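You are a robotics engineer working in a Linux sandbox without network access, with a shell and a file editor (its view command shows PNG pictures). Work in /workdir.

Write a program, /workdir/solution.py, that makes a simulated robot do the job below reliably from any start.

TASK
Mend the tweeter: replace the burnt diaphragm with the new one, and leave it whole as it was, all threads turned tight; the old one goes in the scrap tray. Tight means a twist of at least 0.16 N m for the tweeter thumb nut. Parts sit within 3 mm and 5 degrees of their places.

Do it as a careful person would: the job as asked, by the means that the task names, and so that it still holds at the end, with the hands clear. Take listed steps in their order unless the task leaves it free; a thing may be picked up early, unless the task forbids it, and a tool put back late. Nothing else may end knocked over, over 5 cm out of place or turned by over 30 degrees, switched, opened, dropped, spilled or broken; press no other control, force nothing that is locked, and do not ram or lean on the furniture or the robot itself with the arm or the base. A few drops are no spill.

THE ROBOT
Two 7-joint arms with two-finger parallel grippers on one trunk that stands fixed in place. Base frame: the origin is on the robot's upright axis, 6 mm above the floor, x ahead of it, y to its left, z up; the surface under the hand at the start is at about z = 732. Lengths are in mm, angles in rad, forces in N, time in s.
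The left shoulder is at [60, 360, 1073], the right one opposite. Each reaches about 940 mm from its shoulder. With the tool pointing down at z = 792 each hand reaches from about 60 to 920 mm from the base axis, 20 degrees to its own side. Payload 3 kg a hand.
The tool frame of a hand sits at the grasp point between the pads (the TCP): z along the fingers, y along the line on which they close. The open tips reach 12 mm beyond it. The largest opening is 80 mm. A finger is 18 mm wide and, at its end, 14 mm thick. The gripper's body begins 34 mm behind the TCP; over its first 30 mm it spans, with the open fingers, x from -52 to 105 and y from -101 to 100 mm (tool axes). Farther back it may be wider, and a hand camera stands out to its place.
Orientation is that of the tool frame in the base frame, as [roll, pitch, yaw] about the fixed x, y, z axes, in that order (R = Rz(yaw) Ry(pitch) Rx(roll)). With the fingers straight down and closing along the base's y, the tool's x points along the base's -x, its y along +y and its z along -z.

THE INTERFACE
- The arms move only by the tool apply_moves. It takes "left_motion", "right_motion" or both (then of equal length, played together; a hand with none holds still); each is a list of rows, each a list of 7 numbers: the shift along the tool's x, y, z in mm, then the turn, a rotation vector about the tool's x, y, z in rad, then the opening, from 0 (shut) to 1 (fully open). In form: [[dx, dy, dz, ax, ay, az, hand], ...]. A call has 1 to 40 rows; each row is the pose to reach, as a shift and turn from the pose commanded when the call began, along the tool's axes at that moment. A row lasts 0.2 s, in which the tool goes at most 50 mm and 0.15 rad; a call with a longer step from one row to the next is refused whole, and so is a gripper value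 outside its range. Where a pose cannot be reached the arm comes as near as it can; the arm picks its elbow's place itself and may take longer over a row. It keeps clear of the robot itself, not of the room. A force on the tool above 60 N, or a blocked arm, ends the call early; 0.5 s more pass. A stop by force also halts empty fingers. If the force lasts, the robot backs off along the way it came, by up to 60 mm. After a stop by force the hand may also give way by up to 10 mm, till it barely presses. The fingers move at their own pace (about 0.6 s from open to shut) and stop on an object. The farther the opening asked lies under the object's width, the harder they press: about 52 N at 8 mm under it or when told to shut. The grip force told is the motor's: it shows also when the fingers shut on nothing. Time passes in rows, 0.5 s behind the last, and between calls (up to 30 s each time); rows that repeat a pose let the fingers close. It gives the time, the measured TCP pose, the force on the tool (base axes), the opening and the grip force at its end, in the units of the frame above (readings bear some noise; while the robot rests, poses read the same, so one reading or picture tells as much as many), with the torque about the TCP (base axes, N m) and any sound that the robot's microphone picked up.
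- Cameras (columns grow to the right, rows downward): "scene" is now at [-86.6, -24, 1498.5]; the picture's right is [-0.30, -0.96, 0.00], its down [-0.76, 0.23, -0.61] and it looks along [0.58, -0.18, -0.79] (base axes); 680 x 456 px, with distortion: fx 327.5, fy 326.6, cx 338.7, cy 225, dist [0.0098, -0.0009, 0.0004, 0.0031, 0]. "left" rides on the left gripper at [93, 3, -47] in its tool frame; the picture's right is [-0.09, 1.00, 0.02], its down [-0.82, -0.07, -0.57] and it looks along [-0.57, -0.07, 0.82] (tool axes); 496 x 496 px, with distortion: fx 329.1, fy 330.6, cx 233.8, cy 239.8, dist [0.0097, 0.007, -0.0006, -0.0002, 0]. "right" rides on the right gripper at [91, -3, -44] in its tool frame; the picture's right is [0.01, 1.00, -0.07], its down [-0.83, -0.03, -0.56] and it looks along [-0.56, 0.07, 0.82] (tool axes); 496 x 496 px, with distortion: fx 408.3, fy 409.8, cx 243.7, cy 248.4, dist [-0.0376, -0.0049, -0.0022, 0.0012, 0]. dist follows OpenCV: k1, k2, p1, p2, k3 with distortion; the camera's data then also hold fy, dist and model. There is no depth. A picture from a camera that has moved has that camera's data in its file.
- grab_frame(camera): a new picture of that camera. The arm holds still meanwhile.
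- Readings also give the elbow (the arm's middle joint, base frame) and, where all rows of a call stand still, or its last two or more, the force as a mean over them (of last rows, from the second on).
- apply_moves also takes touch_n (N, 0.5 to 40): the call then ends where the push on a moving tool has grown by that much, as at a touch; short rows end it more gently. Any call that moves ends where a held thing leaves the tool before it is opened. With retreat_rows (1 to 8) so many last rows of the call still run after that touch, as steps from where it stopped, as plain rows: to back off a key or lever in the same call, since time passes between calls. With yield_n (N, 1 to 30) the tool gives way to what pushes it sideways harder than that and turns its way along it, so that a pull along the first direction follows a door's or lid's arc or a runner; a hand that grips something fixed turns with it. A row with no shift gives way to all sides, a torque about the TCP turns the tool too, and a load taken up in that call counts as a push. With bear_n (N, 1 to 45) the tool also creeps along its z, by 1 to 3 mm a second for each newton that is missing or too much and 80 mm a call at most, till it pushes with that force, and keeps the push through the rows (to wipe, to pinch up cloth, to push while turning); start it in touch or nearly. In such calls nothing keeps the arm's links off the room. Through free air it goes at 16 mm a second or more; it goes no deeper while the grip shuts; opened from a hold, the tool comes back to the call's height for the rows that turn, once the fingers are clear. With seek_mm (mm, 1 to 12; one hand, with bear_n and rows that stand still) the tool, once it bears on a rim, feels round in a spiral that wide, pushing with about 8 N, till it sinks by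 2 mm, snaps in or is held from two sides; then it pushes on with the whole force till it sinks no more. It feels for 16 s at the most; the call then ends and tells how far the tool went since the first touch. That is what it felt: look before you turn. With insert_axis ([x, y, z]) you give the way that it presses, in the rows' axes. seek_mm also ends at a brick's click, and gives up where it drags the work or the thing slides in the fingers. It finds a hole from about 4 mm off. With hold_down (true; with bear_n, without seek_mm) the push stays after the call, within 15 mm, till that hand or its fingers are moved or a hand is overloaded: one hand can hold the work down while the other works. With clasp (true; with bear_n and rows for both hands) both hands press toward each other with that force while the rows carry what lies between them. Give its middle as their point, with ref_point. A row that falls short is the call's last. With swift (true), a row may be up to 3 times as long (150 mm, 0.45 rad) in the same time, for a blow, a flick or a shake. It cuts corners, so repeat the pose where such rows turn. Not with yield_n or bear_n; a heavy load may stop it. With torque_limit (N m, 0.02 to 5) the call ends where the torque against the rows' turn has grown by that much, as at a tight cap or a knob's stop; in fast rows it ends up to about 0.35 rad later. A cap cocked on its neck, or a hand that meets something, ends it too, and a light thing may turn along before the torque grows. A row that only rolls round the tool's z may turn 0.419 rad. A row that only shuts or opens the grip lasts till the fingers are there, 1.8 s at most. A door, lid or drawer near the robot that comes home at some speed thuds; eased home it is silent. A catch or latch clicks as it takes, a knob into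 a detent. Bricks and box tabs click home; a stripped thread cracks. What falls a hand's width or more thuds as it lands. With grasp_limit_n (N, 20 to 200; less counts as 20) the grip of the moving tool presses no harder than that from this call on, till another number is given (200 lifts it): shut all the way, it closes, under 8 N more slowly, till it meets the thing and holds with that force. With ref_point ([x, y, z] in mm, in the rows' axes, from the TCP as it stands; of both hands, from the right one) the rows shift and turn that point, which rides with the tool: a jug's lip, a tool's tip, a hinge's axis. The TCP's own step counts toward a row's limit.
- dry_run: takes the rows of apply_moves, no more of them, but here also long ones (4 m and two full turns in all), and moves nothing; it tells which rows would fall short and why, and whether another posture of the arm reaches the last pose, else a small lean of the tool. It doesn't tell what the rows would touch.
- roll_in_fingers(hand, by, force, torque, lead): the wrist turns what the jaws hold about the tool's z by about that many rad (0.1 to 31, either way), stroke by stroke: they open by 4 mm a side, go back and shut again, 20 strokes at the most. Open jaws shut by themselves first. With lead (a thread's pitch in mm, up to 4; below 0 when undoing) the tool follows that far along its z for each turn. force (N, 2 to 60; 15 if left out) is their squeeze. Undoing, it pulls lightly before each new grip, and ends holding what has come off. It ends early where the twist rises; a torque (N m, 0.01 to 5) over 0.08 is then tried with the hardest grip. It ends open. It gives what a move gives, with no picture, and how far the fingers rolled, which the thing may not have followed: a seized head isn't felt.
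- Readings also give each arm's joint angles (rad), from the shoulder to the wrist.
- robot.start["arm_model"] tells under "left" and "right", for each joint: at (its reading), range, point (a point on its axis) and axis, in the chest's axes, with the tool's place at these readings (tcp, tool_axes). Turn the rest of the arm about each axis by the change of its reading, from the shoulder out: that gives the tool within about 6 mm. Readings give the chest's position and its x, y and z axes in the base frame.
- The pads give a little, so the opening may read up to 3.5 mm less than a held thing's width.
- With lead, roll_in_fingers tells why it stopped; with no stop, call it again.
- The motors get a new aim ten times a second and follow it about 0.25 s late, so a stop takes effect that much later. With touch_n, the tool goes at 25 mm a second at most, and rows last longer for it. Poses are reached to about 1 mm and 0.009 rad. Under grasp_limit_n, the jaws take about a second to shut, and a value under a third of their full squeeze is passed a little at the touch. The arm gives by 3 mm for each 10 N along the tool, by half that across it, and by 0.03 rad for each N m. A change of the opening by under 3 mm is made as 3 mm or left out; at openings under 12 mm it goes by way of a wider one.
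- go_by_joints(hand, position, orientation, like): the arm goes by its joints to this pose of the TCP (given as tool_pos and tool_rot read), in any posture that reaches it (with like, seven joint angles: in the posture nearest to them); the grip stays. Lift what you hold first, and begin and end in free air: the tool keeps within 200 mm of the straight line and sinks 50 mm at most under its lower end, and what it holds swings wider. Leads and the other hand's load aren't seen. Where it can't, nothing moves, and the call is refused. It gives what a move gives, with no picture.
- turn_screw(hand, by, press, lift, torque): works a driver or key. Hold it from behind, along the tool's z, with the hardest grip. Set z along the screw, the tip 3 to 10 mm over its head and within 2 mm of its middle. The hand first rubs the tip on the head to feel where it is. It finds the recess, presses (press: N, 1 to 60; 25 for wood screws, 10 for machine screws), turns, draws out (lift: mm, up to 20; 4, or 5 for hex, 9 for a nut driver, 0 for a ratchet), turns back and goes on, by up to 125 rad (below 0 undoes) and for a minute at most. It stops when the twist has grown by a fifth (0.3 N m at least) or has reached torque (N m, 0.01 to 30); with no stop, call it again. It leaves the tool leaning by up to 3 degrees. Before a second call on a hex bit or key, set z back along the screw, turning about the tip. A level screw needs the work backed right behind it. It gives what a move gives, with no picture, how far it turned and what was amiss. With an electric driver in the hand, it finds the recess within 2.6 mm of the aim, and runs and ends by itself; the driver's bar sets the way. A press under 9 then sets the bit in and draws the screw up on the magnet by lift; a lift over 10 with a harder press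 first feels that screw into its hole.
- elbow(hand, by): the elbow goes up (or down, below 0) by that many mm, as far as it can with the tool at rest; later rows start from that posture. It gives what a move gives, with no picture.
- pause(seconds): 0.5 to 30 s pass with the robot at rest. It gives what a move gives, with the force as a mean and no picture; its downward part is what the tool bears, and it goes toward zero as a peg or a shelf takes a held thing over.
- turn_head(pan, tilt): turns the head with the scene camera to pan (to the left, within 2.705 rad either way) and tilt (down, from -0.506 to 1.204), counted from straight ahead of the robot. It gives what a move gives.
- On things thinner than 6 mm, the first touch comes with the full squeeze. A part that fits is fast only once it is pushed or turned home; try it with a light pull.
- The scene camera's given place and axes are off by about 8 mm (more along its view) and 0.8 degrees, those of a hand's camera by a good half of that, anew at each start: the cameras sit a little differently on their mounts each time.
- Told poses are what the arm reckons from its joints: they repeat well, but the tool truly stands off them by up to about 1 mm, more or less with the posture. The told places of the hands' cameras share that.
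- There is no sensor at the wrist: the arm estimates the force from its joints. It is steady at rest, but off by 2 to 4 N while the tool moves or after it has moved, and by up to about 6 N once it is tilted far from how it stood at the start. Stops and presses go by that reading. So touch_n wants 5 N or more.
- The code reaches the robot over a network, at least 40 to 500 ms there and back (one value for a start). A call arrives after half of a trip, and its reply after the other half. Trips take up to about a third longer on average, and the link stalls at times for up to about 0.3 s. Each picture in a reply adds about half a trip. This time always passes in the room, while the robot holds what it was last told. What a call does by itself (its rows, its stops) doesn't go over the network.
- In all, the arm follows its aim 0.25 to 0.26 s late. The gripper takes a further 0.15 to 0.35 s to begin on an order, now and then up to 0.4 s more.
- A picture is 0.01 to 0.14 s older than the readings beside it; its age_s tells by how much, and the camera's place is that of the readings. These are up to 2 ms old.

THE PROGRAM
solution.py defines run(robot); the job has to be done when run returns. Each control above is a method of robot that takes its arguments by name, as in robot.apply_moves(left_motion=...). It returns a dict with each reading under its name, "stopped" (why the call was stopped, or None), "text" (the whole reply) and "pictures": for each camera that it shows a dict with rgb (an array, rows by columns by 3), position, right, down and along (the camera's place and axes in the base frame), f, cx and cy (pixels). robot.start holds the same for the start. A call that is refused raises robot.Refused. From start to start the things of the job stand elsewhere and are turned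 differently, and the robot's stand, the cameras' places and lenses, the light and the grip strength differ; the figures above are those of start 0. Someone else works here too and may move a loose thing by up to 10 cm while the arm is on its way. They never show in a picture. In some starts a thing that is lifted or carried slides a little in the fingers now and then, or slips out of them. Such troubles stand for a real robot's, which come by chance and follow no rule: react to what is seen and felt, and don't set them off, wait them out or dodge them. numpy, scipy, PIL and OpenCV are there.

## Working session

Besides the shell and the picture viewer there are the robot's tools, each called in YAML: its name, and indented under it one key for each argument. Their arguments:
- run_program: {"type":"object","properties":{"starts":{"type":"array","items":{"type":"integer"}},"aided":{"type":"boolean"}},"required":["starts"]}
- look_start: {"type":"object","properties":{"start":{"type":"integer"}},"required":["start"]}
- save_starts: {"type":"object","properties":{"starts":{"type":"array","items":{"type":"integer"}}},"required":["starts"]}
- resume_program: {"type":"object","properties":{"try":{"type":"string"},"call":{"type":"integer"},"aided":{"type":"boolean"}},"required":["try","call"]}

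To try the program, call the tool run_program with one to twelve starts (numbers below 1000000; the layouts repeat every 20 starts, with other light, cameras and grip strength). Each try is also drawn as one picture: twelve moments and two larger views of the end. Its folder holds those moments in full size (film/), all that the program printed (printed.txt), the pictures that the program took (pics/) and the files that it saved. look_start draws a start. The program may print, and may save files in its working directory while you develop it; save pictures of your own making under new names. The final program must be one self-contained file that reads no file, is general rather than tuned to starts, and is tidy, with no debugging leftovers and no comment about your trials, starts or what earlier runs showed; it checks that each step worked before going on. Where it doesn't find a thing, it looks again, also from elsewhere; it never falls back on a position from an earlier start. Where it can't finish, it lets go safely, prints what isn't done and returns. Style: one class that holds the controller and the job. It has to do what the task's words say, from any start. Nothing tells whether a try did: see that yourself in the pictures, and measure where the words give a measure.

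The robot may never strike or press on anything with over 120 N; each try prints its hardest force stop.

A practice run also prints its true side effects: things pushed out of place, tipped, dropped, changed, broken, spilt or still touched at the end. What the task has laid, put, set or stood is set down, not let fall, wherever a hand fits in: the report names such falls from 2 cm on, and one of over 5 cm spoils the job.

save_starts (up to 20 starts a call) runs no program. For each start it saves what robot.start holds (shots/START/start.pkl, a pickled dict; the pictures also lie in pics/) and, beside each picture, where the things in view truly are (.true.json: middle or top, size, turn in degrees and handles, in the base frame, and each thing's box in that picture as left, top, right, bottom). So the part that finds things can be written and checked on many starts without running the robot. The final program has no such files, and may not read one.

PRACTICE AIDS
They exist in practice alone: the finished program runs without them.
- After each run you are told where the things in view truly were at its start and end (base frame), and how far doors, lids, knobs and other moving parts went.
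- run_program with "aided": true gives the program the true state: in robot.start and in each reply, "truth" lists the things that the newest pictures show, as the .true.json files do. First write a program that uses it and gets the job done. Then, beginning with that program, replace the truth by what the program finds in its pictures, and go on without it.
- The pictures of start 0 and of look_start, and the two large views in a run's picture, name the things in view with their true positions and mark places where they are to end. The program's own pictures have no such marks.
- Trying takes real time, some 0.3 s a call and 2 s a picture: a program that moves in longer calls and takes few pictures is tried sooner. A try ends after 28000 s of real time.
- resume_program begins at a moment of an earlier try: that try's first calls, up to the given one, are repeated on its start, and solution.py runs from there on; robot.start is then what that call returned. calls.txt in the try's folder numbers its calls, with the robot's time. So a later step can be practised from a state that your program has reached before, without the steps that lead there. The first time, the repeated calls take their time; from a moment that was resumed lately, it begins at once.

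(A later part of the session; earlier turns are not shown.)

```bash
        way = ends[1] - ends[0]
        count = int(max(norm(way[:3]) / step, np.abs(way[3:]).sum() / 0.14)) + 1
        path = [pose(*numbers) for numbers in np.linspace(*ends, count + 1)]
        return any(self.play([inv(path[first]) @ at for at in path[first + 1:first + 21]], **options)
                   for first in range(0, count, 20))

    def grip(self, opening, **options):
        self.play([pose()] * 2, [opening] * 2, **options)

    def aloft(self, at):
        """The upright pose at the height for carrying, over this one."""
        return pose(*at[:2, 3], self.bench + PLATE * self.scale + TRAVEL, heading(at))

    def rise(self):
        climb = self.aloft(self.hand)[2, 3] - self.hand[2, 3]
        if climb > 10:
            self.move(pose(z=climb) @ self.hand, 20)

    def travel(self, over):
        self.rise()
        self.move(self.aloft(over))

    def feel_down(self, goal, beyond=6.0):
        """Lower the hand slowly till something is touched; gives how far over the goal it then is."""
        self.move(pose(z=-beyond) @ goal, 1.2, touch_n=TOUCH)
        return self.hand[2, 3] - goal[2, 3]

    def let_go(self):
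        self.held = None
        if self.opening == 0:
            self.grip(self.gap + 9)

    # ------------------------------------------------------------------------ room on the bench
    def heights(self, without=None):
        """A map of how high things stand over the bench.  Beside and behind the mat a slope is assumed."""
        behind_front = np.maximum.accumulate(self.mat | ~self.mat.any(axis=0), axis=0)
        heights = 1.7 * CELL * ndimage.distance_transform_edt(~self.mat) * behind_front
        for name, at in placed(self.fitted, self.magnet) + list(self.loose.items()):
            if name == "tray":
                heights[np.abs((CELLS - at[:2, 3]) @ at[:2, :2]).max(axis=-1) < TRAY_HALF] = TRAY_RIM
            elif name != without:
                for corners in drum_bodies(name, at, self.scale):
                    middle = corners.mean(axis=0)
                    covered = away_from(middle) < norm((corners - middle)[:, :2], axis=1).max()
                    heights = np.maximum(heights, covered * (corners[:, 2].max() - self.bench))
        return heights

    def roomiest(self, grasps, opening, name):
        """Of these hand poses (the likelier first) the one that keeps best clear of other things."""
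        boxes = [((-52, 45), (-101, 101), 34), ((45, 110), (-25, 25), 28), ((-9, 9), (-opening / 2 - 16, opening / 2 + 16), -12)]
        underside = [(x, y, z) for xs, ys, z in boxes for x in np.linspace(*xs, 9) for y in np.linspace(*ys, 17)]
        heights = self.heights(name)
        merits = -0.01 * np.arange(len(grasps))
        for margin in (1, 5, 9):
            grown = ndimage.maximum_filter(heights, margin)
            for index, grasp in enumerate(grasps):
                points = carried(grasp, underside)
                below = ndimage.map_coordinates(grown, ((points[:, :2] - CELLS[0, 0]) / CELL).T, order=0, mode="nearest")
                merits[index] += (points[:, 2] - self.bench - below)[below > 8].min(initial=8) / margin
        return grasps[merits.argmax()]

    def free_place(self, name):
        """A place on the bare mat with room for this part and for the hand, not far from the tweeter."""
        room = CELL * ndimage.distance_transform_edt(self.mat & (self.heights(name) == 0))
        way = away_from(self.magnet[:3, 3])
        handy = -0.15 * np.abs(way - 190) - 0.5 * np.maximum(np.abs(away_from(SHOULDER) - 540) - 190, 0)
        for_cover = best_cell(np.minimum(room, 100) + handy)
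        if name == "cover":
            return for_cover
        if "cover" in self.fitted:
            room = np.minimum(room, away_from(for_cover) - 55)
        return best_cell(np.minimum(room, 70) + handy)

    # ------------------------------------------------------------------------ seeing
    def snap(self):
        """A view of the hand camera as it is told, without the fingers."""
        view = make_view(self.robot.grab_frame(camera="right")["pictures"]["right"])
        view.clear = masked(corrected(view, self.lens), finger_bodies(self.hand, self.gap)).clear
        return view

    def look(self):
        """A calibrated view past the fingers and past what they hold, which is measured on the way."""
        view = corrected(self.snap(), self.lens)
        if not self.held:
            return view
        self.see_held(view)
        return masked(view, drum_bodies(self.held.name, self.hand @ self.held.pose, 1.03 * self.scale))

    def sweep(self, turn=0.0):
        """Take the hand across the mat, high up; yields at each place from which to look."""
        x, y = np.percentile(CELLS[self.mat][:, 0], 30), CELLS[self.mat][:, 1].mean()
        self.rise()
        for aside in (-130, 0, 150):
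            self.move(pose(x, y + aside, self.bench + 340, turn, 0.25), 40)
            yield

    def seat(self, name, rise=0.0):
        """Where a part belongs on the magnet."""
        return pose(NUTS[name] * self.scale, 0, EAR * self.scale + rise) if name in NUTS else pose(z=rise)

    def rise_of(self, name):
        return self.fitted[name][2, 3] - self.seat(name)[2, 3]

    def see_whole(self, view, guess, swing):
        """The whole tweeter's pose and scale as they seem in an uncalibrated view, or None."""
        def parts(scale, rises=(0, 0)):
            nuts = {nut: pose(x * scale, 0, EAR * scale + rise) for (nut, x), rise in zip(NUTS.items(), rises)}
            return {"magnet": pose(), "cover": pose(), **nuts}

        def build(numbers):
            return placed(parts(scale + numbers[4], numbers[5:]), at @ pose(*numbers[:4])), scale + numbers[4]

        trials = [(*search(view, dict.fromkeys(("magnet", "cover"), pose()), guess, scale, 27), scale)
                  for scale in np.arange(0.88, 1.35, 0.04)]
        at, _, scale = max(trials, key=lambda trial: trial[1])
        at, _ = search(view, parts(scale), at, scale, 1.5, swing)
        numbers, shares = fit(view, build, [3, 3, 0, 0.1, 0.05, 1, 1])
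        return (at @ pose(*numbers[:4]), scale + numbers[4]) if shares.mean() > 0.55 else None

    def calibrate(self, place):
        """Look at the tweeter from several sides: gives its pose and scale, the bench and the camera's errors."""
        at, views, seen = pose(*place, self.bench + PLATE * self.scale), [], []
        for yaw, *stand in ((0, -70, 0, 230, 0, 0), (-0.3, -58, 0, 120, 0, -0.4), (0, 25, 45, 135, 0, 0),
                            (0.4, 13, -30, 135, 0, 0.25), (2.6, 0, 30, 125, 0, 0), (1.3, -45, -20, 100, 0, 0)):
            self.move(pose(*at[:3, 3], yaw) @ pose(*stand))
            views.append(self.snap())
            seen.append(self.see_whole(views[-1], at, 0.2 if seen else np.pi / 2))
            if not seen[-1]:
                return False
            at = seen[-1][0]
        marks = np.vstack([spokes(4) * 50, [[0, 0, 42]]])
        prior = np.array([*at[:3, 3], heading(at), seen[0][1], *np.zeros(7)])
        spread = np.array([20, 20, 20, 0.2, 0.2, 4, 4, 4, 0.008, 0.008, 0.008, 0.01])

        def misses(values):
            points = carried(pose(*values[:4]), marks * values[4])
            pixels = np.array([project(corrected(view, values[5:]), points) for view in views])
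            return np.concatenate([(pixels - goals).ravel(), (values - prior) / spread])

        numbers = prior
        for _ in range(2):
            better = [corrected(view, numbers[5:]) for view in views]
            if numbers is not prior:
                seen = [self.see_whole(view, pose(*numbers[:4]), 0) for view in better]
            if not all(seen):
                return False
            goals = [project(view, carried(at, marks * scale)) for view, (at, scale) in zip(better, seen)]
            numbers = least_squares(misses, numbers, x_scale=spread).x
        if misses(numbers).std() > 1.5:
            return False
        self.magnet = self.home = pose(*numbers[:4])
        self.scale, self.lens, self.bench = numbers[4], numbers[5:], numbers[2] - PLATE * numbers[4]
        self.fitted = {name: self.seat(name) for name in ("magnet", "old diaphragm", "cover", *NUTS)}
        return True

    def see_tweeter(self, view, guess=None, nut=None):
        """Measure the magnet and the parts on it.  From the place at a nut, that nut's height is searched for.

        Gives the magnet's pose, the parts' poses on it and the shares of their edges that show, or None.
        """
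        guess, parts = self.magnet if guess is None else guess, dict(self.fitted)
        at, _ = search(view, parts, guess, self.scale, 30)
        at, _ = search(view, parts, at, self.scale, 1.5, min(0.3 + apart(at, self.magnet) / 10, np.pi))
        if nut:
            rises = np.arange(-1, 18, 0.4)
            merits = likeness(view, [(nut, at @ self.seat(nut))], self.scale, rises[:, None] * [0, 0, 1])
            parts[nut] = self.seat(nut, rises[merits.argmax()])
        slack = {"magnet": [0, 0, 0], "cover": [0.3, 0.3, 0], "diaphragm": [1, 1, 0], "nut": [0.1, 0.1, 1]}

        def shifted(numbers):
            return {name: parts[name] @ pose(*shift) for name, shift in zip(parts, numbers[6:].reshape(-1, 3))}

        numbers, shares = fit(view, lambda n: (placed(shifted(n), at @ pose(*n[:6])), self.scale), np.concatenate(
            [[2, 2, 1, 0.03, 0.005, 0.005] if nut else [2, 2, 0, 0.03, 0, 0], *(slack[kind_of(name)] for name in parts)]))
        shares = dict(zip(parts, shares))
        if shares["magnet"] + shares.get("cover", shares["magnet"]) < 1.1:
            return None
        at = at @ pose(*numbers[:6])
        return SimpleNamespace(pose=pose(*at[:2, 3], guess[2, 3], heading(at)), parts=shifted(numbers), shares=shares)

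    def see_loose(self, view, name, guess):
        """The pose of a loose thing near the guess, or None."""
        if name == "tray":
            return tray_in(view, self.bench)
        at, _ = search(view, {name: pose()}, guess, self.scale, 27, np.pi / 2 if name == "cover" else 0)
        numbers, shares = fit(view, lambda n: ([(name, at @ pose(*n))], self.scale), [2, 2, 0, 0.05 * (name == "cover")])
        at = at @ pose(*numbers)
        return at if shares[0] > 0.6 and painted_share(view, [(name, at)], 0, self.scale)[0] > 0.45 else None

    def see_held(self, view):
        """Follow the held part where it has slid or swung between the pads."""
        held, pads = self.held, self.hand @ pose(roll=np.pi / 2)
        parts = {held.name: pose(roll=-np.pi / 2) @ held.pose}
        for reach, swing in ((12, 0.5), (4.5, 0.12)):
            pads, _ = search(view, parts, pads, held.scale, reach, swing)
        numbers, shares = fit(view, lambda n: (placed(parts, pads @ pose(*n)), held.scale),
                              [2, 2, 0.3, 0.05, 0.03 * (held.name == "cover"), 0])
        now = inv(self.hand) @ pads @ pose(*numbers) @ parts[held.name]
        change = inv(held.pose) @ now
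        if shares[0] > 0.55 and (norm(change[:3, 3]) > 0.8 or tilt(change) > 0.03 or abs(heading(change)) > 0.015):
            held.pose = now

    def likely_places(self, views, name):
        """Where the views show the colour of a thing, as (view, place), the likeliest first."""
        if name == "tray":
            z, radius = self.bench + TRAY_RIM / 2, TRAY_HALF - 8
        else:
            z, radius = {"tweeter": (55, 32), "magnet": (25, 50), "cover": (15, 32), "diaphragm": (8, 25), "nut": (16, 11)}[kind_of(name)]
            z, radius = self.bench + z * self.scale, radius * self.scale
        found = []
        for view in views:
            paint = ramp(norm(view.grain, axis=-1), 0.05, 0.3) if name == "magnet" else view.paints[kind_of(name).replace("tweeter", "cover")]
            found += [(merit, view, place) for merit, place in blobs(view, paint, z, radius, self.mat)]
        return [(view, place) for _, view, place in sorted(found, key=lambda entry: -entry[0])]

    def spot(self, name, view, guess):
        """Note where a loose thing or the magnet is, if the view shows it near the guess."""
        if name == "magnet":
            seen = self.see_tweeter(view, guess)
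            if seen:
                if apart(seen.pose, self.magnet) > 12:      # not the hand's doing, so that is its place now
                    self.home = seen.pose
                self.magnet, self.seen = seen.pose, seen
                self.fitted.update({nut: self.seat(nut, seen.parts[nut][2, 3] - EAR * self.scale)
                                    for nut in NUTS if seen.shares.get(nut, 0) > 0.5})
            return bool(seen)
        at = self.see_loose(view, name, guess)
        twins = [there for other, there in self.loose.items() if other != name and kind_of(other) == kind_of(name)]
        if at is None or any(apart(at, there) < 12 for there in twins):
            return False
        self.loose[name] = at
        return True

    def spot_anywhere(self, name, views):
        level = pose(z=self.magnet[2, 3], yaw=heading(self.magnet)) if name == "magnet" else pose(z=self.bench)
        return any(self.spot(name, view, pose(*place) @ level) for view, place in self.likely_places(views, name))

    def hunt(self, name):
        """Search the whole mat for a thing, then once more with the hand turned."""
        for turn in (0.0, 0.7):
            if self.spot_anywhere(name, [self.look() for _ in self.sweep(turn)]):
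                return
        raise Setback(f"the {name} is nowhere to be seen")

    def hover(self, name, aim):
        """Bring the hand over the pose aim(), which follows from where a thing is, and measure that thing afresh."""
        name = "magnet" if name in self.fitted else name
        if name != "magnet" and name not in self.loose:
            self.hunt(name)
        for _ in range(4):
            self.travel(aim())
            view = self.look()
            if not self.spot(name, view, self.loose.get(name, self.magnet)):
                if not self.spot_anywhere(name, [view]):
                    self.hunt(name)
            elif apart(aim(), self.hand) < 10:
                return view
        raise Setback(f"the {name} could not be measured")

    def check_unmoved(self, name, view):
        """A last check from close by, before the hand goes in."""
        if name in self.fitted:
            seen = self.see_tweeter(view)
            before, now = self.magnet, seen.pose if seen else None
        else:
            before, now = self.loose[name], self.see_loose(view, name, self.loose[name])
        if now is None or apart(before, now) > 3.5:
            raise Setback(f"the {name} is no longer where it was")

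    # ------------------------------------------------------------------------ taking and putting
    def width(self, name):
        return 2 * SHAPES[kind_of(name)][-1].radius * self.scale

    def grasp_height(self, name):
        return SHAPES[kind_of(name)][-1].high * self.scale + GRASPS[kind_of(name)].over

    def seat_grasp(self, name, turn=0.0):
        """The hand's pose for a part on the tweeter, with the fingers clear of neck and studs."""
        at = self.magnet @ self.fitted.get(name, self.seat(name)) @ pose(z=self.grasp_height(name))
        yaw = heading(self.magnet) + (np.pi / 2 if name == "cover" else 0)
        likely = self.easy_yaw(self.home[:3, 3], heading(self.home) + yaw - heading(self.magnet), np.pi)
        return pose(*at[:3, 3], likely + wrapped(yaw - likely, np.pi) + turn)

    def bench_grasp(self, name, at):
        """The hand's pose for a part that stands on the bench; the cover's ears should point along the fingers' line."""
        first = self.easy_yaw(at[:3, 3], heading(at) + np.pi / 2, np.pi) if name == "cover" else heading(self.seat_grasp(name))
        turns = sorted(np.arange(-12, 12) * np.pi / 12, key=lambda turn: abs(wrapped(turn, np.pi)) + 0.01 * abs(turn))
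        middle = self.easy_yaw(at[:3, 3], 0, 1e-9)
        grasps = [pose(*at[:2, 3], at[2, 3] + self.grasp_height(name), first + turn)
                  for turn in turns if abs(wrapped(first + turn - middle)) < 2.3]
        return self.roomiest(grasps, self.width(name) + 14, name)

    def close_on(self, name):
        """Shut the fingers on the part between them and measure how it sits there."""
        self.grip(0, grasp_limit_n=GRASPS[kind_of(name)].force)
        if abs(self.gap - self.width(name)) > 4:
            raise Setback(f"the fingers did not get hold of the {name}")

    def lift(self, name, at):
        """Take up the gripped part, whose pose is at, after noting how it sits in the fingers."""
        within = inv(self.hand) @ at
        within[1, 3] = 0
        view = corrected(self.snap(), self.lens)
        shifts = np.arange(-4, 4.1, 0.4)[:, None] * [0, 0, 1]
        within = pose(*shifts[likeness(view, [(name, self.hand @ within)], self.scale, shifts).argmax()]) @ within
        numbers, _ = fit(view, lambda n: ([(name, self.hand @ pose(*n[:4]) @ within)], self.scale + n[4]),
                         [0, 1, 2, 0.03 * (name == "cover"), 0.02])
        self.held = SimpleNamespace(name=name, gap=self.gap, scale=self.scale + numbers[4],
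                                    pose=pose(*numbers[:4]) @ within)
        self.loose.pop(name, None)
        if self.fitted.pop(name, None) is not None:
            self.move(pose(z=GRASPS[kind_of(name)].entry * self.scale + 3) @ self.hand, 2.5)
        self.rise()

    def take(self, name):
        """Get a part into the fingers, from the tweeter or from wherever it lies."""
        if self.held:
            return
        if name in NUTS and name in self.fitted:
            self.unscrew(name)
            return

        def grasp():
            return self.seat_grasp(name) if name in self.fitted else self.bench_grasp(name, self.loose[name])

        self.opening = self.width(name) + 14
        self.hover(name, grasp)
        goal = grasp()
        self.travel(goal)
        self.move(pose(z=30) @ goal, 20)
        self.check_unmoved(name, self.look())
        if self.move(goal, 5, touch_n=TOUCH) and self.hand[2, 3] > goal[2, 3] + 2:
            raise Setback(f"the fingers met something on the way down to the {name}")
        self.close_on(name)
        self.lift(name, self.magnet @ self.seen.parts[name] if name in self.fitted else self.loose[name])

    def carrying_to(self, place, yaw):
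        """The hand's pose, at about this yaw, that stands the held part upright at a place."""
        return pose(*place, yaw + heading(self.held.pose)) @ inv(self.held.pose)

    def set_down(self, goal):
        """Lower the held part till it stands, let go, and see that it stays there."""
        name = self.held.name
        self.move(pose(*goal[:2, 3] - self.hand[:2, 3]) @ self.hand)
        self.move(pose(z=45) @ goal, 20)
        if self.move(pose(z=5) @ goal, 5, touch_n=TOUCH) and self.hand[2, 3] > goal[2, 3] + 12:
            raise Setback(f"something is in the way of the {name}")
        self.feel_down(goal, 8)
        at = self.hand @ self.held.pose
        self.loose[name] = pose(*at[:2, 3], (goal @ self.held.pose)[2, 3], heading(at))
        self.let_go()
        self.rise()
        if not self.spot(name, self.look(), self.loose[name]):
            raise Setback(f"the {name} did not stay where it was put")

    def take_off(self, name):
        """Take a part off the tweeter and stand it on a free place of the mat."""
        self.take(name)
        for _ in range(4):
            place = self.free_place(name)
            grasp = self.bench_grasp(name, pose(*place, self.bench, heading(self.hand @ self.held.pose)))
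            self.travel(grasp)
            view = self.look()
            marked = from_above(view, np.maximum.reduce(list(view.paints.values())) * view.clear, self.bench + 10) > 0.7
            if (marked & (away_from(place) < self.width(name) + 20)).sum() < 4:
                self.set_down(self.carrying_to([*place, self.bench], heading(grasp)))
                return
            self.mat &= ~marked
        raise Setback(f"there is no free place for the {name}")

    def scrap(self, name):
        """Lay a part in the tray, with the fingers along the tray's diagonal."""
        def over_tray():
            tray = self.loose["tray"]
            first = self.easy_yaw(tray[:3, 3], heading(tray) + np.pi / 4, np.pi / 2)
            return self.roomiest([self.carrying_to(tray[:3, 3] + [0, 0, TRAY_FLOOR], first + turn)
                                  for turn in (0, -np.pi / 2, np.pi / 2)], self.width(name) + 9, "tray")

        self.take(name)
        self.hover("tray", lambda: over_tray() @ pose(x=45))
        goal = over_tray()
        self.travel(goal)
        self.set_down(goal)
        if self.spot("tray", self.look(), None) and apart(self.loose["tray"], self.loose[name]) > 35:
            raise Setback(f"the {name} is not in the tray")

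    def put_on(self, name):
        """Set a part on its seat, or a nut on its stud, feeling for the way in where it does not drop in."""
        if name in self.fitted and self.sits_well(name):
            return
        self.take(name)
        entry = GRASPS[kind_of(name)].entry * self.scale
        sunk = entry - 3 if name in NUTS else 1.5

        def seated():
            goal = self.carrying_to((self.magnet @ self.seat(name))[:3, 3], heading(self.seat_grasp(name, 0.7 * (name in NUTS))))
            askew = wrapped(heading(self.magnet) - heading(goal @ self.held.pose), np.pi) if name == "cover" else 0
            return self.magnet @ pose(yaw=askew) @ inv(self.magnet) @ goal

        self.hover("magnet", seated)
        self.move(pose(z=entry + 16) @ seated(), 20)
        self.check_unmoved("magnet", self.look())
        goal = seated()
        self.move(pose(z=entry + 4) @ goal, 5)
        short = self.feel_down(goal)
        if short > sunk:
            self.play([pose()] * 3, bear_n=8, seek_mm=3.5)
            short = self.hand[2, 3] - goal[2, 3]
        if short > sunk + 1.5:
            raise Setback(f"the {name} did not go on")
        self.let_go()
        self.fitted[name] = self.seat(name, short if name in NUTS else 0)
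        if name not in NUTS and not self.sits_well(name):
            raise Setback(f"the {name} does not sit as it should")

    def sits_well(self, name):
        self.hover(name, lambda: self.seat_grasp(name))
        return self.seen.shares[name] > 0.6 and apart(self.seen.parts[name], self.seat(name)) < 1.5

    # ------------------------------------------------------------------------ the nuts
    def reach_nut(self, nut, sense):
        """Bring the open fingers round a nut on its stud."""
        if apart(self.hand, self.seat_grasp(nut)) < 5 and self.hand[2, 3] < self.seat_grasp(nut)[2, 3] + 10:
            self.move(pose(*self.hand[:2, 3], self.seat_grasp(nut)[2, 3], heading(self.hand)), 5)
            return
        self.rise()
        self.opening = self.width(nut) + 8
        self.hover(nut, lambda: self.seat_grasp(nut, -sense * STROKE / 2))
        if self.seen.shares[nut] < 0.4:
            del self.fitted[nut]
            raise Setback(f"the {nut} is not on its stud")
        goal = self.seat_grasp(nut, -sense * STROKE / 2)
        self.move(pose(z=30) @ goal, 20)
        self.check_unmoved(nut, self.look())
        if self.move(goal, 5, touch_n=TOUCH):
            if self.hand[2, 3] > goal[2, 3] + 3:
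                raise Setback(f"the fingers met something on the way down to the {nut}")
            self.move(pose(z=1.5) @ self.hand)

    def watch_nut(self, nut):
        """With the nut in the fingers, measure its height on the stud; gives how far the tweeter has turned."""
        seen = self.see_tweeter(self.look(), nut=nut)
        if not seen or abs(self.gap - self.width(nut)) > 4:
            raise Setback(f"the fingers lost the {nut}")
        turned = wrapped(heading(seen.pose) - heading(self.magnet))
        self.magnet, self.fitted[nut] = seen.pose, self.seat(nut, seen.parts[nut][2, 3] - EAR * self.scale)
        return turned

    def strokes(self, nut, sense, count, force):
        """Open, turn back, grip and turn, so many times; with a count of 0, only take a new grip."""
        start = self.seat_grasp(nut, -sense * STROKE / 2)
        back, climb = wrapped(heading(start) - heading(self.hand)), np.clip(start[2, 3] - self.hand[2, 3], -2, 2)
        poses = [pose(yaw=yaw) for yaw in np.linspace(0, back, int(abs(back) / 0.41) + 2)] + [pose(z=climb, yaw=back)]
        openings = [self.width(nut) + 7] * len(poses)
        ahead = [poses[-1] @ pose(yaw=yaw) for yaw in np.linspace(0, sense * STROKE, 5)]
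        rows = max(10 * count - 5, 1)
        poses += ((ahead + ahead[::-1]) * 3)[:rows]
        openings += (([0] * 5 + openings[:1] * 5) * 3)[:rows]
        self.play(poses, openings, grasp_limit_n=force)

    def twist_firmly(self, nut, sense, press):
        """A short turn with a hard grip, pressing down by so many mm to keep the tweeter from turning along.

        Gives the twist that was felt and how far the tweeter turned.
        """
        self.strokes(nut, sense, 0, 45)
        self.play([pose(z=-press / 2), pose(z=-press)])
        self.play([pose(yaw=sense * 0.045 * row) for row in range(1, 6)])
        loaded = self.twist
        self.play([pose(z=press)])
        turned = self.watch_nut(nut)
        self.grip(self.width(nut) + 7)
        return sense * (self.twist - loaded), sense * turned

    def unscrew(self, nut):
        """Undo a nut till a light pull shows that it is free, and lift it off its stud."""
        self.reach_nut(nut, UNDO)
        if all(self.twist_firmly(nut, UNDO, press)[1] > 0.12 for press in (4, 9)):
            raise Setback(f"the {nut} is stuck")
        for _ in range(18):
            before = self.rise_of(nut)
            self.strokes(nut, UNDO, 3, 40)
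            self.watch_nut(nut)
            rise = self.rise_of(nut)
            if rise > 5 and rise - before < 0.45:
                self.play([pose(z=2), pose(z=4)])
                self.watch_nut(nut)
                if self.rise_of(nut) > rise + 2:
                    self.lift(nut, pose(*self.hand[:2, 3], (self.magnet @ self.fitted[nut])[2, 3]))
                    return
                self.play([pose(z=-2), pose(z=-4)])
                self.fitted[nut] = self.seat(nut, rise)
        raise Setback(f"the {nut} does not come off")

    def screw_on(self, nut):
        """Put a nut on its stud, run it down and tighten it till the twist is felt."""
        if nut not in self.fitted:
            self.put_on(nut)
        self.reach_nut(nut, DO_UP)
        rises = [self.rise_of(nut)]
        while rises[-1] > 0.9:
            if len(rises) > 4 and rises[-1] > rises[-4] - 0.4:
                raise Setback(f"the {nut} does not take the thread")
            self.strokes(nut, DO_UP, min(int((rises[-1] - 0.6) / 0.3), 3), 20)
            self.watch_nut(nut)
            rises.append(self.rise_of(nut))
        for _ in range(12):
            self.strokes(nut, DO_UP, 0, 20)
            for _ in range(5):
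                self.play([pose(yaw=DO_UP * STROKE / 5)])
                if DO_UP * self.watch_nut(nut) > 0.04:
                    break
            twist, turned = self.twist_firmly(nut, DO_UP, 6)
            if twist > TIGHT or turned > 0.1:
                return
        raise Setback(f"the {nut} does not get tight")

    # ------------------------------------------------------------------------ the job
    def clear_left_hand(self):
        start = self.robot.start
        way = Rotation.from_euler("xyz", start["left_tool_rot"]).inv().apply(np.array([400, 380, 1100]) - start["left_tool_pos"])
        self.robot.apply_moves(left_motion=[[*(way * share).tolist(), 0, 0, 0, 1]
                                            for share in np.linspace(0, 1, int(norm(way) / 40) + 2)])

    def survey(self):
        """Find the mat and the things on it, and calibrate the hand camera."""
        self.mat = bare_mat([make_view(self.robot.grab_frame(camera="scene")["pictures"]["scene"])], self.bench)
        views = [self.snap() for _ in self.sweep()]
        self.mat = bare_mat(views, self.bench)
        if not any(self.calibrate(place) for _, place in self.likely_places(views, "tweeter")[:1]):
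            raise Setback("the tweeter was not found")
        views = [corrected(view, self.lens) for view in views]
        self.mat = bare_mat(views, self.bench)
        for name in ("tray", "new diaphragm"):
            self.spot_anywhere(name, views)
        for name, at in [("magnet", self.magnet), *self.loose.items()]:
            self.mat |= away_from(at[:3, 3]) < (40 if name == "new diaphragm" else 75)
        self.mat = ndimage.binary_fill_holes(self.mat)

    def finish(self):
        """Turn the tweeter back if it went round with a nut, and see that it is whole."""
        self.let_go()
        if not all(self.sits_well(name) for name in ("cover",)):
            raise Setback("the tweeter does not look whole")

    def attempt(self, step, *names):
        """Do a step; after a setback get clear and take it up again, a few times."""
        for left in range(5, -1, -1):
            try:
                return step(*names)
            except Setback as setback:
                self.on_setback(setback)
                if not left:
                    raise
                if not self.held:
                    self.let_go()

    def on_setback(self, setback):
        pass

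    def run(self):
        steps = [("find the tweeter", self.survey),
                 *((f"take off the {name}", self.take_off, name) for name in (*NUTS, "cover")),
                 ("scrap the old diaphragm", self.scrap, "old diaphragm"),
                 *((f"put on the {name}", self.put_on, name) for name in ("new diaphragm", "cover")),
                 *((f"screw the {nut} tight", self.screw_on, nut) for nut in NUTS),
                 ("check the tweeter", self.finish)]
        try:
            self.clear_left_hand()
            while steps:
                self.attempt(*steps[0][1:])
                del steps[0]
            print("The tweeter is mended.")
        except (Setback, self.robot.Refused) as trouble:
            print(f"Gave up, as {trouble}. Not done: {', '.join(step[0] for step in steps)}.")
        if not self.held:
            self.let_go()
        self.rise()


def run(robot):
    TweeterRepair(robot).run()
E
cat > dev/z_dev.py <<'E'


# ======== development harness
import pickle as _pk, time as _time, traceback as _tb, functools as _ft
np.set_printoptions(precision=2, suppress=True, linewidth=250)
_log=open('log.txt','w'); _t0=_time.time()
def L(*a): print(*a,file=_log,flush=True)
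def P(m): return 'None' if m is None else '(%.1f %.1f %.1f y%.1f t%.1f)'%(*m[:3,3],np.degrees(heading(m)),np.degrees(tilt(m)))
_SH={'horn tweeter magnet':'mag','throat cover':'cov','tweeter thumb nut':'nut','new diaphragm':'new','burnt diaphragm':'old','scrap tray':'tray'}
class Spy:
    def __init__(s,r): s.r=r; s.start=r.start; s.Refused=r.Refused; s.n=0; s.truth={}; s.shown={}; s.last=r.start; s.job=None; s.tr(r.start)
    def tr(s,d):
        t=d.get('truth')
        if t is None: return
        if isinstance(t,dict): t=t['things']
        T={}
        for x in t: T.setdefault(x['name'],[]).append(x)
        s.truth.update(T); out=[]
        for k,l in T.items():
            if k in _SH:
                txt=_SH[k]+' '.join('[%d %d %d y%d t%d]'%(*(x.get('centre') or x['top'])[:2],x['foot_top_z'][0],x['yaw'],x.get('tilt',0)) for x in l)
                if s.shown.get(k)!=txt: s.shown[k]=txt; out.append(txt)
        if out: L('        TRUE',*out)
    def apply_moves(s,**kw):
        s.n+=1; d=s.r.apply_moves(**kw); s.last=d
        ex=[l for l in d['text'].split('\n') if not l.startswith(('time_s','left_','right_','chest','head pan','right joints','left joints'))]
        h=pose(*d['right_tool_pos'],*d['right_tool_rot'][::-1])@DOWN
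        L('    #%d t%.0f'%(s.n,d['time_s']),len(kw.get('right_motion',[])),{k:v for k,v in kw.items() if 'motion' not in k} or '',P(h),'F',d['right_contact_force'],'Mz',d['right_moment'][2],'g',d['right_finger_gap'],d['right_gripper_force'],'ey%d j%.1f'%(d['right_elbow'][1],d['right_joint angles'][6]),d['stopped'] or '',ex or '')
        s.tr(d); return d
    def grab_frame(s,camera):
        s.n+=1; d=s.r.grab_frame(camera=camera); s.tr(d); L('    #%d pic'%s.n,camera)
        st={k:v for k,v in vars(s.job).items() if k!='robot'}
        _pk.dump({'pic':d['pictures'][camera],'truth':s.truth,'state':st,'read':{k:v for k,v in s.last.items() if k!='pictures'}},open('x_%03d.pkl'%s.n,'wb'))
        return d
    def __getattr__(s,k):
        def f(**kw): s.n+=1; L('    #%d'%s.n,k,kw); return getattr(s.r,k)(**kw)
        return f
def _show(r):
    if isinstance(r,np.ndarray): return P(r) if r.shape==(4,4) else str(r)
    if isinstance(r,SimpleNamespace): return 'view' if hasattr(r,'logs') else _show(vars(r))
    if isinstance(r,dict): return '{'+' '.join(f'{k[:6]}:{_show(v)}' for k,v in r.items() if not(k=='magnet' and isinstance(v,np.ndarray)))+'}'
    if isinstance(r,(tuple,list)): return '['+' '.join(map(_show,r))+']'
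    if isinstance(r,(float,np.floating)): return '%.3f'%r
    return 'fn' if callable(r) else str(r)
def _wrap(name,before=False,after=None):
    f=getattr(TweeterRepair,name,None)
    if f is None: return
    def g(self,*a,**k):
        if before: L('==',name,_show(a),'real %.0f'%(_time.time()-_t0))
        r=f(self,*a,**k)
        if not before: L('  >',name,_show([x for x in a if isinstance(x,(str,int,float))]),'->',_show(r),after(self,*a) if after else '')
        return r
    setattr(TweeterRepair,name,g)
for _n in 'survey take_off scrap put_on screw_on finish take unscrew hunt set_down stand_up turn_back'.split(): _wrap(_n,True)
for _n in 'see_whole see_loose feel_down twist_firmly free_place sits_well'.split(): _wrap(_n)
_wrap('see_tweeter')
_wrap('calibrate',after=lambda s,*a:(P(s.magnet),round(s.scale,4),round(s.bench,1),str(s.lens*[1,1,1,1e3,1e3,1e3,100])))
_wrap('watch_nut',after=lambda s,n:'RISE %.2f'%s.rise_of(n))
_wrap('see_held',after=lambda s,*a:_show(s.held)); _wrap('lift',after=lambda s,*a:_show(s.held))
_si=Setback.__init__
def _sinit(self,*a): L('!! SETBACK',*a); Exception.__init__(self,*a)
Setback.__init__=_sinit
def run(robot):
    spy=Spy(robot); job=spy.job=TweeterRepair(spy)
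    try: job.run()
    except Exception: L(_tb.format_exc()); print(_tb.format_exc()[-600:])
    L('END real %.0f cpu %.0f'%(_time.time()-_t0,_time.process_time()))
E
cat > dev/mk.sh <<'E'
#!/bin/sh
cd /workdir; cat src/[a-e]_*.py > solution.py; [ "$1" = final ] || cat dev/z_dev.py $1 >> solution.py; python -m py_compile solution.py; wc -l solution.py
E
chmod +x dev/mk.sh; cat > dev/x1.py <<'E'
def _run(self):
    self.clear_left_hand(); self.survey()
    cv2.imwrite('map.png',np.uint8(np.clip(self.heights()*2+40*~self.mat,0,255))[::-1,::-1])
    for n in ('cover','first nut'): self.free_place(n)
    self.reach_nut('first nut',UNDO); self.twist_firmly('first nut',UNDO,4); self.strokes('first nut',UNDO,3,40); self.watch_nut('first nut'); self.let_go()
    self.attempt(self.scrap,'new diaphragm')
TweeterRepair.run=_run
E
dev/mk.sh dev/x1.py
```

```text
1085 solution.py
```

```bash
cd /workdir && sed -i 's/self.move(pose(x, y + aside, self.bench + 340, turn, 0.25), 40)/self.move(pose(x, max(y + aside, SHOULDER[1] + 60), self.bench + 340, turn, 0.25), 40)/' src/e_job.py && dev/mk.sh dev/x1.py && wc -l src/*
```

```text
1085 solution.py
   15 src/a_head.py
   34 src/b_shapes.py
  245 src/c_vision.py
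   67 src/d_map.py
  650 src/e_job.py
 1011 total
```

run_program:
  starts: [35,19,4]
  aided: true

```text
start 35: the program ran to its end; ended at 93 s after 56 calls; force stops 0; side effects: none; picture: runs/010_start35/film.png
truly, at the start (base frame, mm): horn tweeter magnet middle [652.0, -4.0, 760.0], turned -138.0 degrees; throat cover middle [652.0, -4.0, 793.0], turned -138.0 degrees; new diaphragm middle [630.0, -410.0, 739.0], turned -156.0 degrees; tweeter thumb nut middle [687.0, 28.0, 791.0], turned -138.0 degrees; tweeter thumb nut middle [617.0, -35.0, 792.0], turned -9.0 degrees; burnt diaphragm middle [652.0, -4.0, 777.0], turned -138.0 degrees; scrap top [730.0, -259.0, 735.0], turned -130.0 degrees; yellow plug middle [659.0, 191.0, 737.0], turned -142.0 degrees; level meter middle [793.0, 195.0, 757.0], turned -108.0 degrees; scrap tray middle [730.0, -259.0, 742.0], turned -130.0 degrees; green plug middle [657.0, 287.0, 737.0], turned -57.0 degrees; yellow plug middle [703.0, 288.0, 737.0], turned -123.0 degrees; yellow patch lead middle [604.0, 286.0, 736.0]; green patch lead middle [575.0, 298.0, 734.0]; green plug middle [663.0, 366.0, 737.0], turned -62.0 degrees; dummy load middle [782.0, 382.0, 757.0], turned -88.0 degrees
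truly, at the end (base frame, mm): horn tweeter magnet middle [652.0, -3.0, 760.0], turned -137.0 degrees; throat cover middle [652.0, -3.0, 793.0], turned -137.0 degrees; new diaphragm middle [729.0, -254.0, 743.0], turned -134.0 degrees; tweeter thumb nut middle [687.0, 29.0, 792.0], turned 151.0 degrees; tweeter thumb nut middle [618.0, -35.0, 792.0], turned -8.0 degrees; burnt diaphragm middle [652.0, -3.0, 777.0], turned -137.0 degrees; scrap top [730.0, -259.0, 735.0], turned -130.0 degrees; scrap tray middle [730.0, -259.0, 742.0], turned -130.0 degrees; leaflet middle [978.0, -55.0, 855.0], turned -89.0 degrees; green patch lead middle [575.0, 298.0, 734.0]; yellow patch lead middle [604.0, 286.0, 736.0]; orange plug middle [634.0, 421.0, 738.0], turned -112.0 degrees; blue plug middle [599.0, 548.0, 738.0], turned -114.0 degrees; green plug middle [663.0, 366.0, 737.0], turned -62.0 degrees

start 19: the program ran to its end; ended at 88 s after 56 calls; force stops 0; side effects: none; picture: runs/010_start19/film.png
truly, at the start (base frame, mm): horn tweeter magnet middle [662.0, 71.0, 768.0], turned -122.0 degrees; throat cover middle [662.0, 71.0, 799.0], turned -122.0 degrees; new diaphragm middle [674.0, -85.0, 748.0], turned -134.0 degrees; tweeter thumb nut middle [686.0, 109.0, 798.0], turned -75.0 degrees; tweeter thumb nut middle [639.0, 33.0, 797.0], turned -122.0 degrees; scrap top [511.0, -49.0, 745.0], turned 18.0 degrees; yellow plug middle [547.0, 265.0, 747.0], turned -116.0 degrees; yellow plug middle [549.0, 320.0, 747.0], turned -128.0 degrees; yellow patch lead middle [465.0, 331.0, 745.0]; scrap tray middle [511.0, -49.0, 752.0], turned 18.0 degrees; green patch lead middle [505.0, 380.0, 744.0]; green plug middle [607.0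, 379.0, 747.0], turned -78.0 degrees; level meter middle [730.0, 299.0, 766.0], turned -113.0 degrees; green plug middle [579.0, 434.0, 747.0], turned -77.0 degrees; dummy load middle [679.0, 493.0, 766.0], turned -84.0 degrees; orange plug middle [544.0, 534.0, 748.0], turned -59.0 degrees
truly, at the end (base frame, mm): horn tweeter magnet middle [662.0, 71.0, 768.0], turned -122.0 degrees; throat cover middle [662.0, 71.0, 799.0], turned -122.0 degrees; new diaphragm middle [512.0, -49.0, 753.0], turned -129.0 degrees; tweeter thumb nut middle [686.0, 109.0, 799.0], turned -148.0 degrees; tweeter thumb nut middle [639.0, 33.0, 797.0], turned -122.0 degrees; scrap top [511.0, -49.0, 745.0], turned 18.0 degrees; scrap tray middle [511.0, -49.0, 752.0], turned 18.0 degrees; yellow plug middle [547.0, 265.0, 747.0], turned -116.0 degrees; yellow patch lead middle [465.0, 331.0, 745.0]; green patch lead middle [505.0, 380.0, 744.0]; yellow plug middle [549.0, 320.0, 747.0], turned -128.0 degrees; green plug middle [579.0, 434.0, 747.0], turned -77.0 degrees; orange plug middle [544.0, 534.0, 748.0], turned -59.0 degrees; leaflet middle [915.0, 2.0, 865.0], turned -94.0 degrees; green plug middle [607.0, 379.0, 747.0], turned -78.0 degrees; level meter middle [730.0, 299.0, 766.0], turned -113.0 degrees

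start 4: the program ran to its end; ended at 95 s after 56 calls; force stops 0; side effects: none; picture: runs/010_start4/film.png
truly, at the start (base frame, mm): horn tweeter magnet middle [595.0, -81.0, 777.0], turned -163.0 degrees; throat cover middle [595.0, -81.0, 811.0], turned -163.0 degrees; new diaphragm middle [468.0, -440.0, 756.0], turned 157.0 degrees; tweeter thumb nut middle [642.0, -67.0, 810.0], turned -129.0 degrees; tweeter thumb nut middle [549.0, -95.0, 809.0], turned 116.0 degrees; burnt diaphragm middle [595.0, -81.0, 794.0], turned -163.0 degrees; scrap top [628.0, -261.0, 751.0], turned 138.0 degrees; scrap tray middle [628.0, -261.0, 758.0], turned 138.0 degrees; level meter middle [715.0, 95.0, 773.0], turned -99.0 degrees; yellow plug middle [562.0, 155.0, 753.0], turned -82.0 degrees; dummy load middle [721.0, 292.0, 773.0], turned -105.0 degrees; yellow plug middle [555.0, 194.0, 753.0], turned -79.0 degrees; green plug middle [560.0, 234.0, 753.0], turned -125.0 degrees; green plug middle [573.0, 298.0, 753.0], turned -107.0 degrees; yellow patch lead middle [468.0, 154.0, 750.0]; orange plug middle [590.0, 370.0, 754.0], turned -97.0 degrees
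truly, at the end (base frame, mm): horn tweeter magnet middle [595.0, -81.0, 777.0], turned -163.0 degrees; throat cover middle [595.0, -81.0, 811.0], turned -163.0 degrees; new diaphragm middle [627.0, -263.0, 759.0], turned 173.0 degrees; tweeter thumb nut middle [642.0, -67.0, 811.0], turned 159.0 degrees; tweeter thumb nut middle [549.0, -95.0, 809.0], turned 116.0 degrees; burnt diaphragm middle [595.0, -81.0, 794.0], turned -163.0 degrees; scrap top [628.0, -261.0, 751.0], turned 138.0 degrees; scrap tray middle [628.0, -261.0, 758.0], turned 138.0 degrees; leaflet middle [852.0, -206.0, 885.0], turned -101.0 degrees; green patch lead middle [481.0, 298.0, 750.0]; orange plug middle [590.0, 370.0, 754.0], turned -97.0 degrees; level meter middle [715.0, 95.0, 773.0], turned -99.0 degrees; green plug middle [573.0, 298.0, 753.0], turned -107.0 degrees; green plug middle [560.0, 234.0, 753.0], turned -125.0 degrees; blue plug middle [609.0, 508.0, 754.0], turned -61.0 degrees; yellow patch lead middle [468.0, 154.0, 750.0]
```

```bash
cd /workdir; cut -c1-260 runs/010_start4/log.txt | grep -v " pic "; grep -h "calibrate\|RISE\|END\|feel_down\|SETB" runs/010_start{35,19}/log.txt | sed 's/np.float64//g'
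```

```text
        TRUE mag[595 -81 747 y-163 t0] cov[595 -81 786 y-163 t0] new[468 -440 747 y157 t0] nut[642 -67 793 y-129 t0] [549 -95 793 y116 t0] old[595 -81 786 y-163 t0] tray[628 -261 747 y138 t0]
    #1 t3 0  (465.1 -299.4 999.7 y0.0 t0.0) F [0.1, 0.7, -2.0] Mz 0.0 g 80.0 0.0 ey-354 j0.1  
== survey [] real 1
    #3 t4 2  (479.3 -299.4 1074.9 y0.1 t14.1) F [-1.0, 0.9, -0.8] Mz -0.19 g 80.0 0.1 ey-354 j0.1  
    #5 t6 2  (480.1 -236.3 1075.5 y0.0 t14.3) F [-0.9, 1.4, -0.5] Mz 0.13 g 80.0 0.1 ey-347 j0.2  
    #7 t8 4  (480.9 -85.7 1074.6 y0.1 t14.7) F [-0.3, -0.4, 0.8] Mz -0.04 g 80.0 0.1 ey-319 j0.5  
    #9 t10 4  (538.5 -68.7 1001.3 y-0.3 t0.1) F [0.1, 1.4, 0.1] Mz 0.01 g 80.0 0.0 ey-306 j0.6  
  > see_whole [1.571] -> [(603.1 -77.8 770.6 y16.7 t0.0) 1.243] 
    #11 t13 5  (547.0 -60.0 890.2 y-17.3 t23.0) F [0.8, 1.1, -0.6] Mz -0.09 g 80.0 0.1 ey-275 j1.6  
  > see_whole [0.200] -> [(614.3 -83.5 770.6 y16.9 t0.0) 1.332] 
    #13 t16 6  (639.5 -38.7 905.2 y0.2 t0.5) F [-0.4, 0.4, 2.0] Mz -0.02 g 80.0 0.1 ey-285 j0.6  
  > see_whole [0.200] -> [(597.8 -80.7 770.6 y16.6 t0.0) 1.284] 
    #15 t19 5  (622.1 -103.5 906.3 y23.0 t14.2) F [1.6, 1.4, -0.5] Mz 0.06 g 80.0 0.1 ey-309 j0.2  
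  > see_whole [0.200] -> [(596.6 -73.8 770.6 y16.4 t0.0) 1.279] 
    #17 t25 18  (581.4 -98.9 895.2 y148.8 t0.1) F [0.4, 0.7, 1.2] Mz -0.08 g 80.0 0.1 ey-365 j-1.8  
  > see_whole [0.200] -> [(589.2 -78.5 770.6 y16.8 t0.0) 1.294] 
    #19 t29 10  (596.0 -127.3 871.2 y74.3 t0.2) F [-2.1, 1.0, 1.3] Mz 0.03 g 80.0 0.1 ey-341 j-0.7  
  > see_whole [0.200] -> [(594.4 -65.8 770.6 y16.3 t0.0) 1.318] 
  > see_whole [0] -> [(595.7 -80.6 786.3 y16.9 t0.0) 1.174] 
  > see_whole [0] -> [(595.7 -81.0 786.3 y17.1 t0.0) 1.177] 
  > see_whole [0] -> [(595.5 -80.7 786.3 y16.8 t0.0) 1.175] 
  > see_whole [0] -> [(595.8 -81.0 786.3 y16.5 t0.0) 1.178] 
  > see_whole [0] -> [(595.7 -80.9 786.3 y17.1 t0.0) 1.176] 
  > see_whole [0] -> [(595.4 -80.8 786.3 y16.5 t0.0) 1.178] 
  > calibrate [] -> True ('(595.6 -80.9 786.4 y16.8 t0.0)', np.float64(1.1769), np.float64(748.2), '[-3.34  1.4   0.97 -4.08 -0.49  2.59 -0.29]')
  > see_loose [tray] -> (626.9 -260.4 748.2 y48.0 t0.0) 
  > see_loose [new diaphragm] -> (467.8 -439.6 748.2 y0.0 t0.0) 
  > free_place [cover] -> [ 456. -208.] 
  > free_place [first nut] -> [452.   8.] 
    #21 t37 3  (596.0 -127.9 910.8 y74.3 t0.2) F [-0.6, 1.3, -0.1] Mz -0.06 g 80.0 0.1 ey-341 j-0.7  
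    #22 t40 13  (642.1 -67.0 911.3 y-29.2 t0.1) F [-0.2, 1.2, -0.3] Mz 0.07 g 31.0 0.0 ey-287 j1.1  
  > see_tweeter [] -> {pose:(595.8 -80.8 786.4 y16.9 t0.0) parts:{old di:(0.0 0.0 0.0 y0.0 t0.0) cover:(0.1 -0.1 0.0 y0.0 t0.0) first :(48.3 0.0 7.5 y0.0 t0.0) second:(-48.3 -0.0 7.0 y0.0 t0.0)} shares:{magnet:0.897 old di:0.000 cover:0.805 first :0.895 second
    #24 t42 3  (642.0 -66.3 857.6 y-28.9 t0.1) F [0.4, 1.6, 0.3] Mz 0.05 g 31.0 0.1 ey-280 j1.1  
  > see_tweeter [] -> {pose:(595.9 -80.6 786.4 y16.7 t0.0) parts:{old di:(0.0 0.0 0.0 y0.0 t0.0) cover:(-0.1 -0.1 0.0 y0.0 t0.0) first :(48.3 0.0 7.4 y0.0 t0.0) second:(-48.3 0.0 7.3 y0.0 t0.0)} shares:{magnet:0.982 old di:0.000 cover:0.805 first :0.966 second
    #26 t44 7 {'touch_n': 8} (641.7 -67.2 826.4 y-28.9 t0.1) F [0.8, 1.2, 0.5] Mz 0.12 g 31.0 0.0 ey-276 j1.1  
    #27 t46 4 {'grasp_limit_n': 45} (642.1 -67.0 826.9 y-28.9 t0.5) F [1.7, 1.8, 0.8] Mz 0.1 g 22.6 39.7 ey-275 j1.1  
    #28 t48 2  (642.1 -67.0 826.9 y-28.9 t0.5) F [-2.1, -0.4, 9.2] Mz 0.1 g 22.6 39.2 ey-275 j1.1  
    #29 t49 5  (642.1 -67.0 826.9 y-16.0 t0.4) F [-3.4, 0.1, 9.6] Mz 0.12 g 22.6 38.7 ey-280 j0.9  
        TRUE nut[642 -67 793 y-116 t0] [549 -95 793 y116 t0]
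    #30 t50 1  (642.1 -67.0 826.9 y-16.0 t0.4) F [-0.3, 1.9, 1.5] Mz 0.15 g 22.6 39.0 ey-280 j0.9  
  > see_tweeter [] -> {pose:(595.9 -81.0 786.4 y16.8 t0.0) parts:{old di:(0.0 0.0 0.0 y0.0 t0.0) cover:(-0.0 0.1 0.0 y0.0 t0.0) first :(48.3 0.0 8.0 y0.0 t0.0) second:(-48.3 0.0 7.2 y0.0 t0.0)} shares:{magnet:1.000 old di:0.000 cover:0.852 first :0.914 second:
  > watch_nut [first nut] -> -0.001 RISE 2.04
    #32 t52 2  (642.1 -67.0 826.9 y-16.0 t0.4) F [-0.7, 1.8, 1.1] Mz 0.13 g 29.6 0.0 ey-280 j0.9  
  > twist_firmly [first nut 1 4] -> [0.010 -0.001] 
    #33 t61 28 {'grasp_limit_n': 40} (641.9 -67.0 828.7 y62.8 t0.3) F [-0.6, 0.3, 3.6] Mz -0.03 g 22.9 38.9 ey-321 j-0.3  
        TRUE nut[642 -67 794 y159 t0] [549 -95 793 y116 t0]
  > see_tweeter [] -> {pose:(595.9 -81.2 786.4 y17.1 t0.0) parts:{old di:(0.0 0.0 0.0 y0.0 t0.0) cover:(-0.1 0.4 0.0 y0.0 t0.0) first :(48.3 -0.0 8.8 y0.0 t0.0) second:(-48.3 0.0 7.0 y0.0 t0.0)} shares:{magnet:0.689 old di:0.000 cover:0.787 first :0.937 second
  > watch_nut [first nut] -> 0.006 RISE 2.76
    #35 t63 2  (641.6 -66.7 828.2 y62.9 t0.4) F [0.5, 0.4, 1.4] Mz 0.01 g 31.9 0.0 ey-320 j-0.3  
== scrap [new diaphragm] real 78
== take [new diaphragm] real 78
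    #36 t65 5  (642.3 -66.9 911.0 y62.8 t0.3) F [-0.6, 0.6, 1.1] Mz 0.04 g 71.9 0.0 ey-329 j-0.4  
    #37 t69 14  (466.8 -439.3 911.4 y77.0 t0.2) F [0.2, 1.5, -1.1] Mz 0.03 g 71.9 0.1 ey-351 j-1.6  
  > see_loose [new diaphragm] -> (468.5 -440.1 748.2 y0.0 t0.0) 
    #39 t70 1  (469.4 -440.3 911.5 y77.3 t0.3) F [-0.4, 1.6, -1.2] Mz 0.08 g 71.9 0.1 ey-352 j-1.6  
    #40 t72 6  (467.8 -440.7 794.8 y77.3 t0.2) F [0.7, 0.9, 1.0] Mz 0.0 g 71.9 0.1 ey-434 j-1.3  
  > see_loose [new diaphragm] -> (468.0 -439.8 748.2 y0.0 t0.0) 
    #42 t74 6 {'touch_n': 8} (468.7 -439.7 765.4 y76.8 t0.3) F [0.7, 1.0, 0.9] Mz 0.14 g 71.9 0.0 ey-442 j-1.2  
    #43 t76 2 {'grasp_limit_n': 25} (468.7 -439.7 765.5 y76.8 t0.3) F [0.7, 1.1, 0.7] Mz 0.14 g 56.8 23.2 ey-442 j-1.2  
    #45 t79 8  (469.2 -438.8 911.3 y76.8 t0.2) F [1.4, 0.1, -0.6] Mz -0.06 g 56.8 23.2 ey-349 j-1.6  
        TRUE new[469 -439 893 y157 t0]
  > lift [new diaphragm] -> None {name:new diaphragm gap:56.800 scale:1.172 pose:(-0.5 -0.0 -17.7 y-76.8 t0.3)}
    #46 t81 10  (623.4 -214.8 910.4 y93.1 t0.2) F [0.0, 1.6, 0.3] Mz 0.04 g 56.8 23.3 ey-384 j-1.1  
        TRUE new[623 -215 891 y173 t0]
  > see_held [] -> None {name:new diaphragm gap:56.800 scale:1.172 pose:(-0.5 -0.0 -17.7 y-76.8 t0.3)}
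  > see_loose [tray] -> (627.1 -262.1 748.2 y47.7 t0.0) 
    #48 t83 2  (626.9 -261.6 911.5 y92.7 t0.2) F [-0.3, 1.1, 0.3] Mz 0.1 g 56.8 23.2 ey-397 j-1.2  
        TRUE new[627 -262 893 y173 t0]
== set_down [(627.0 -261.7 769.9 y92.7 t0.3)] real 93
    #49 t84 1  (626.9 -261.6 911.5 y92.8 t0.2) F [-0.4, 1.5, 0.2] Mz 0.09 g 56.8 22.8 ey-397 j-1.2  
    #50 t86 5  (627.6 -261.5 814.9 y92.8 t0.1) F [1.3, 0.6, -0.2] Mz -0.01 g 56.8 23.6 ey-406 j-1.1  
        TRUE new[627 -262 796 y173 t0]
    #51 t88 8 {'touch_n': 8} (626.7 -262.4 774.6 y92.8 t0.4) F [0.4, 0.1, 0.7] Mz 0.14 g 56.8 22.4 ey-406 j-1.1  
        TRUE new[627 -263 756 y173 t0]
    #52 t90 11 {'touch_n': 8} (627.4 -262.4 769.4 y92.8 t0.4) F [0.6, -0.2, 1.2] Mz 0.14 g 56.8 22.9 ey-406 j-1.1 stopped in row 9 (right hand): the force on the tool changed by as much as was asked; the commanded pose now lies on the row's line, as far along 
        TRUE new[627 -263 751 y173 t0]
  > feel_down [8] -> -0.537 
    #53 t92 2  (627.3 -262.4 769.4 y92.8 t0.4) F [0.5, -0.2, 0.9] Mz 0.14 g 65.8 0.0 ey-406 j-1.1  
    #54 t94 8  (627.5 -262.8 911.2 y92.7 t0.4) F [-0.1, 2.1, -0.2] Mz 0.0 g 65.8 0.0 ey-395 j-1.2  
  > see_loose [new diaphragm] -> (627.8 -262.9 752.2 y16.0 t0.0) 
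  > see_loose [tray] -> (627.9 -262.4 748.2 y48.4 t0.0) 
END real 104 cpu 14
  > calibrate [] -> True ('(652.0 -3.8 769.8 y42.3 t0.0)', (1.1456), (732.7), '[-4.14  3.83  2.89 -9.95  2.   -2.82  0.67]')
  > watch_nut [first nut] -> 0.010 RISE 0.73
  > watch_nut [first nut] -> -0.006 RISE 1.66
  > feel_down [8] -> 0.017 
END real 100 cpu 15
  > calibrate [] -> True ('(662.3 71.1 775.7 y58.0 t0.0)', (1.0806), (740.7), '[ 1.46 -0.04 -5.12 -0.02  0.37 -1.05 -0.26]')
  > watch_nut [first nut] -> 0.003 RISE 1.86
  > watch_nut [first nut] -> 0.000 RISE 2.68
  > feel_down [8] -> 0.167 
END real 100 cpu 14
```

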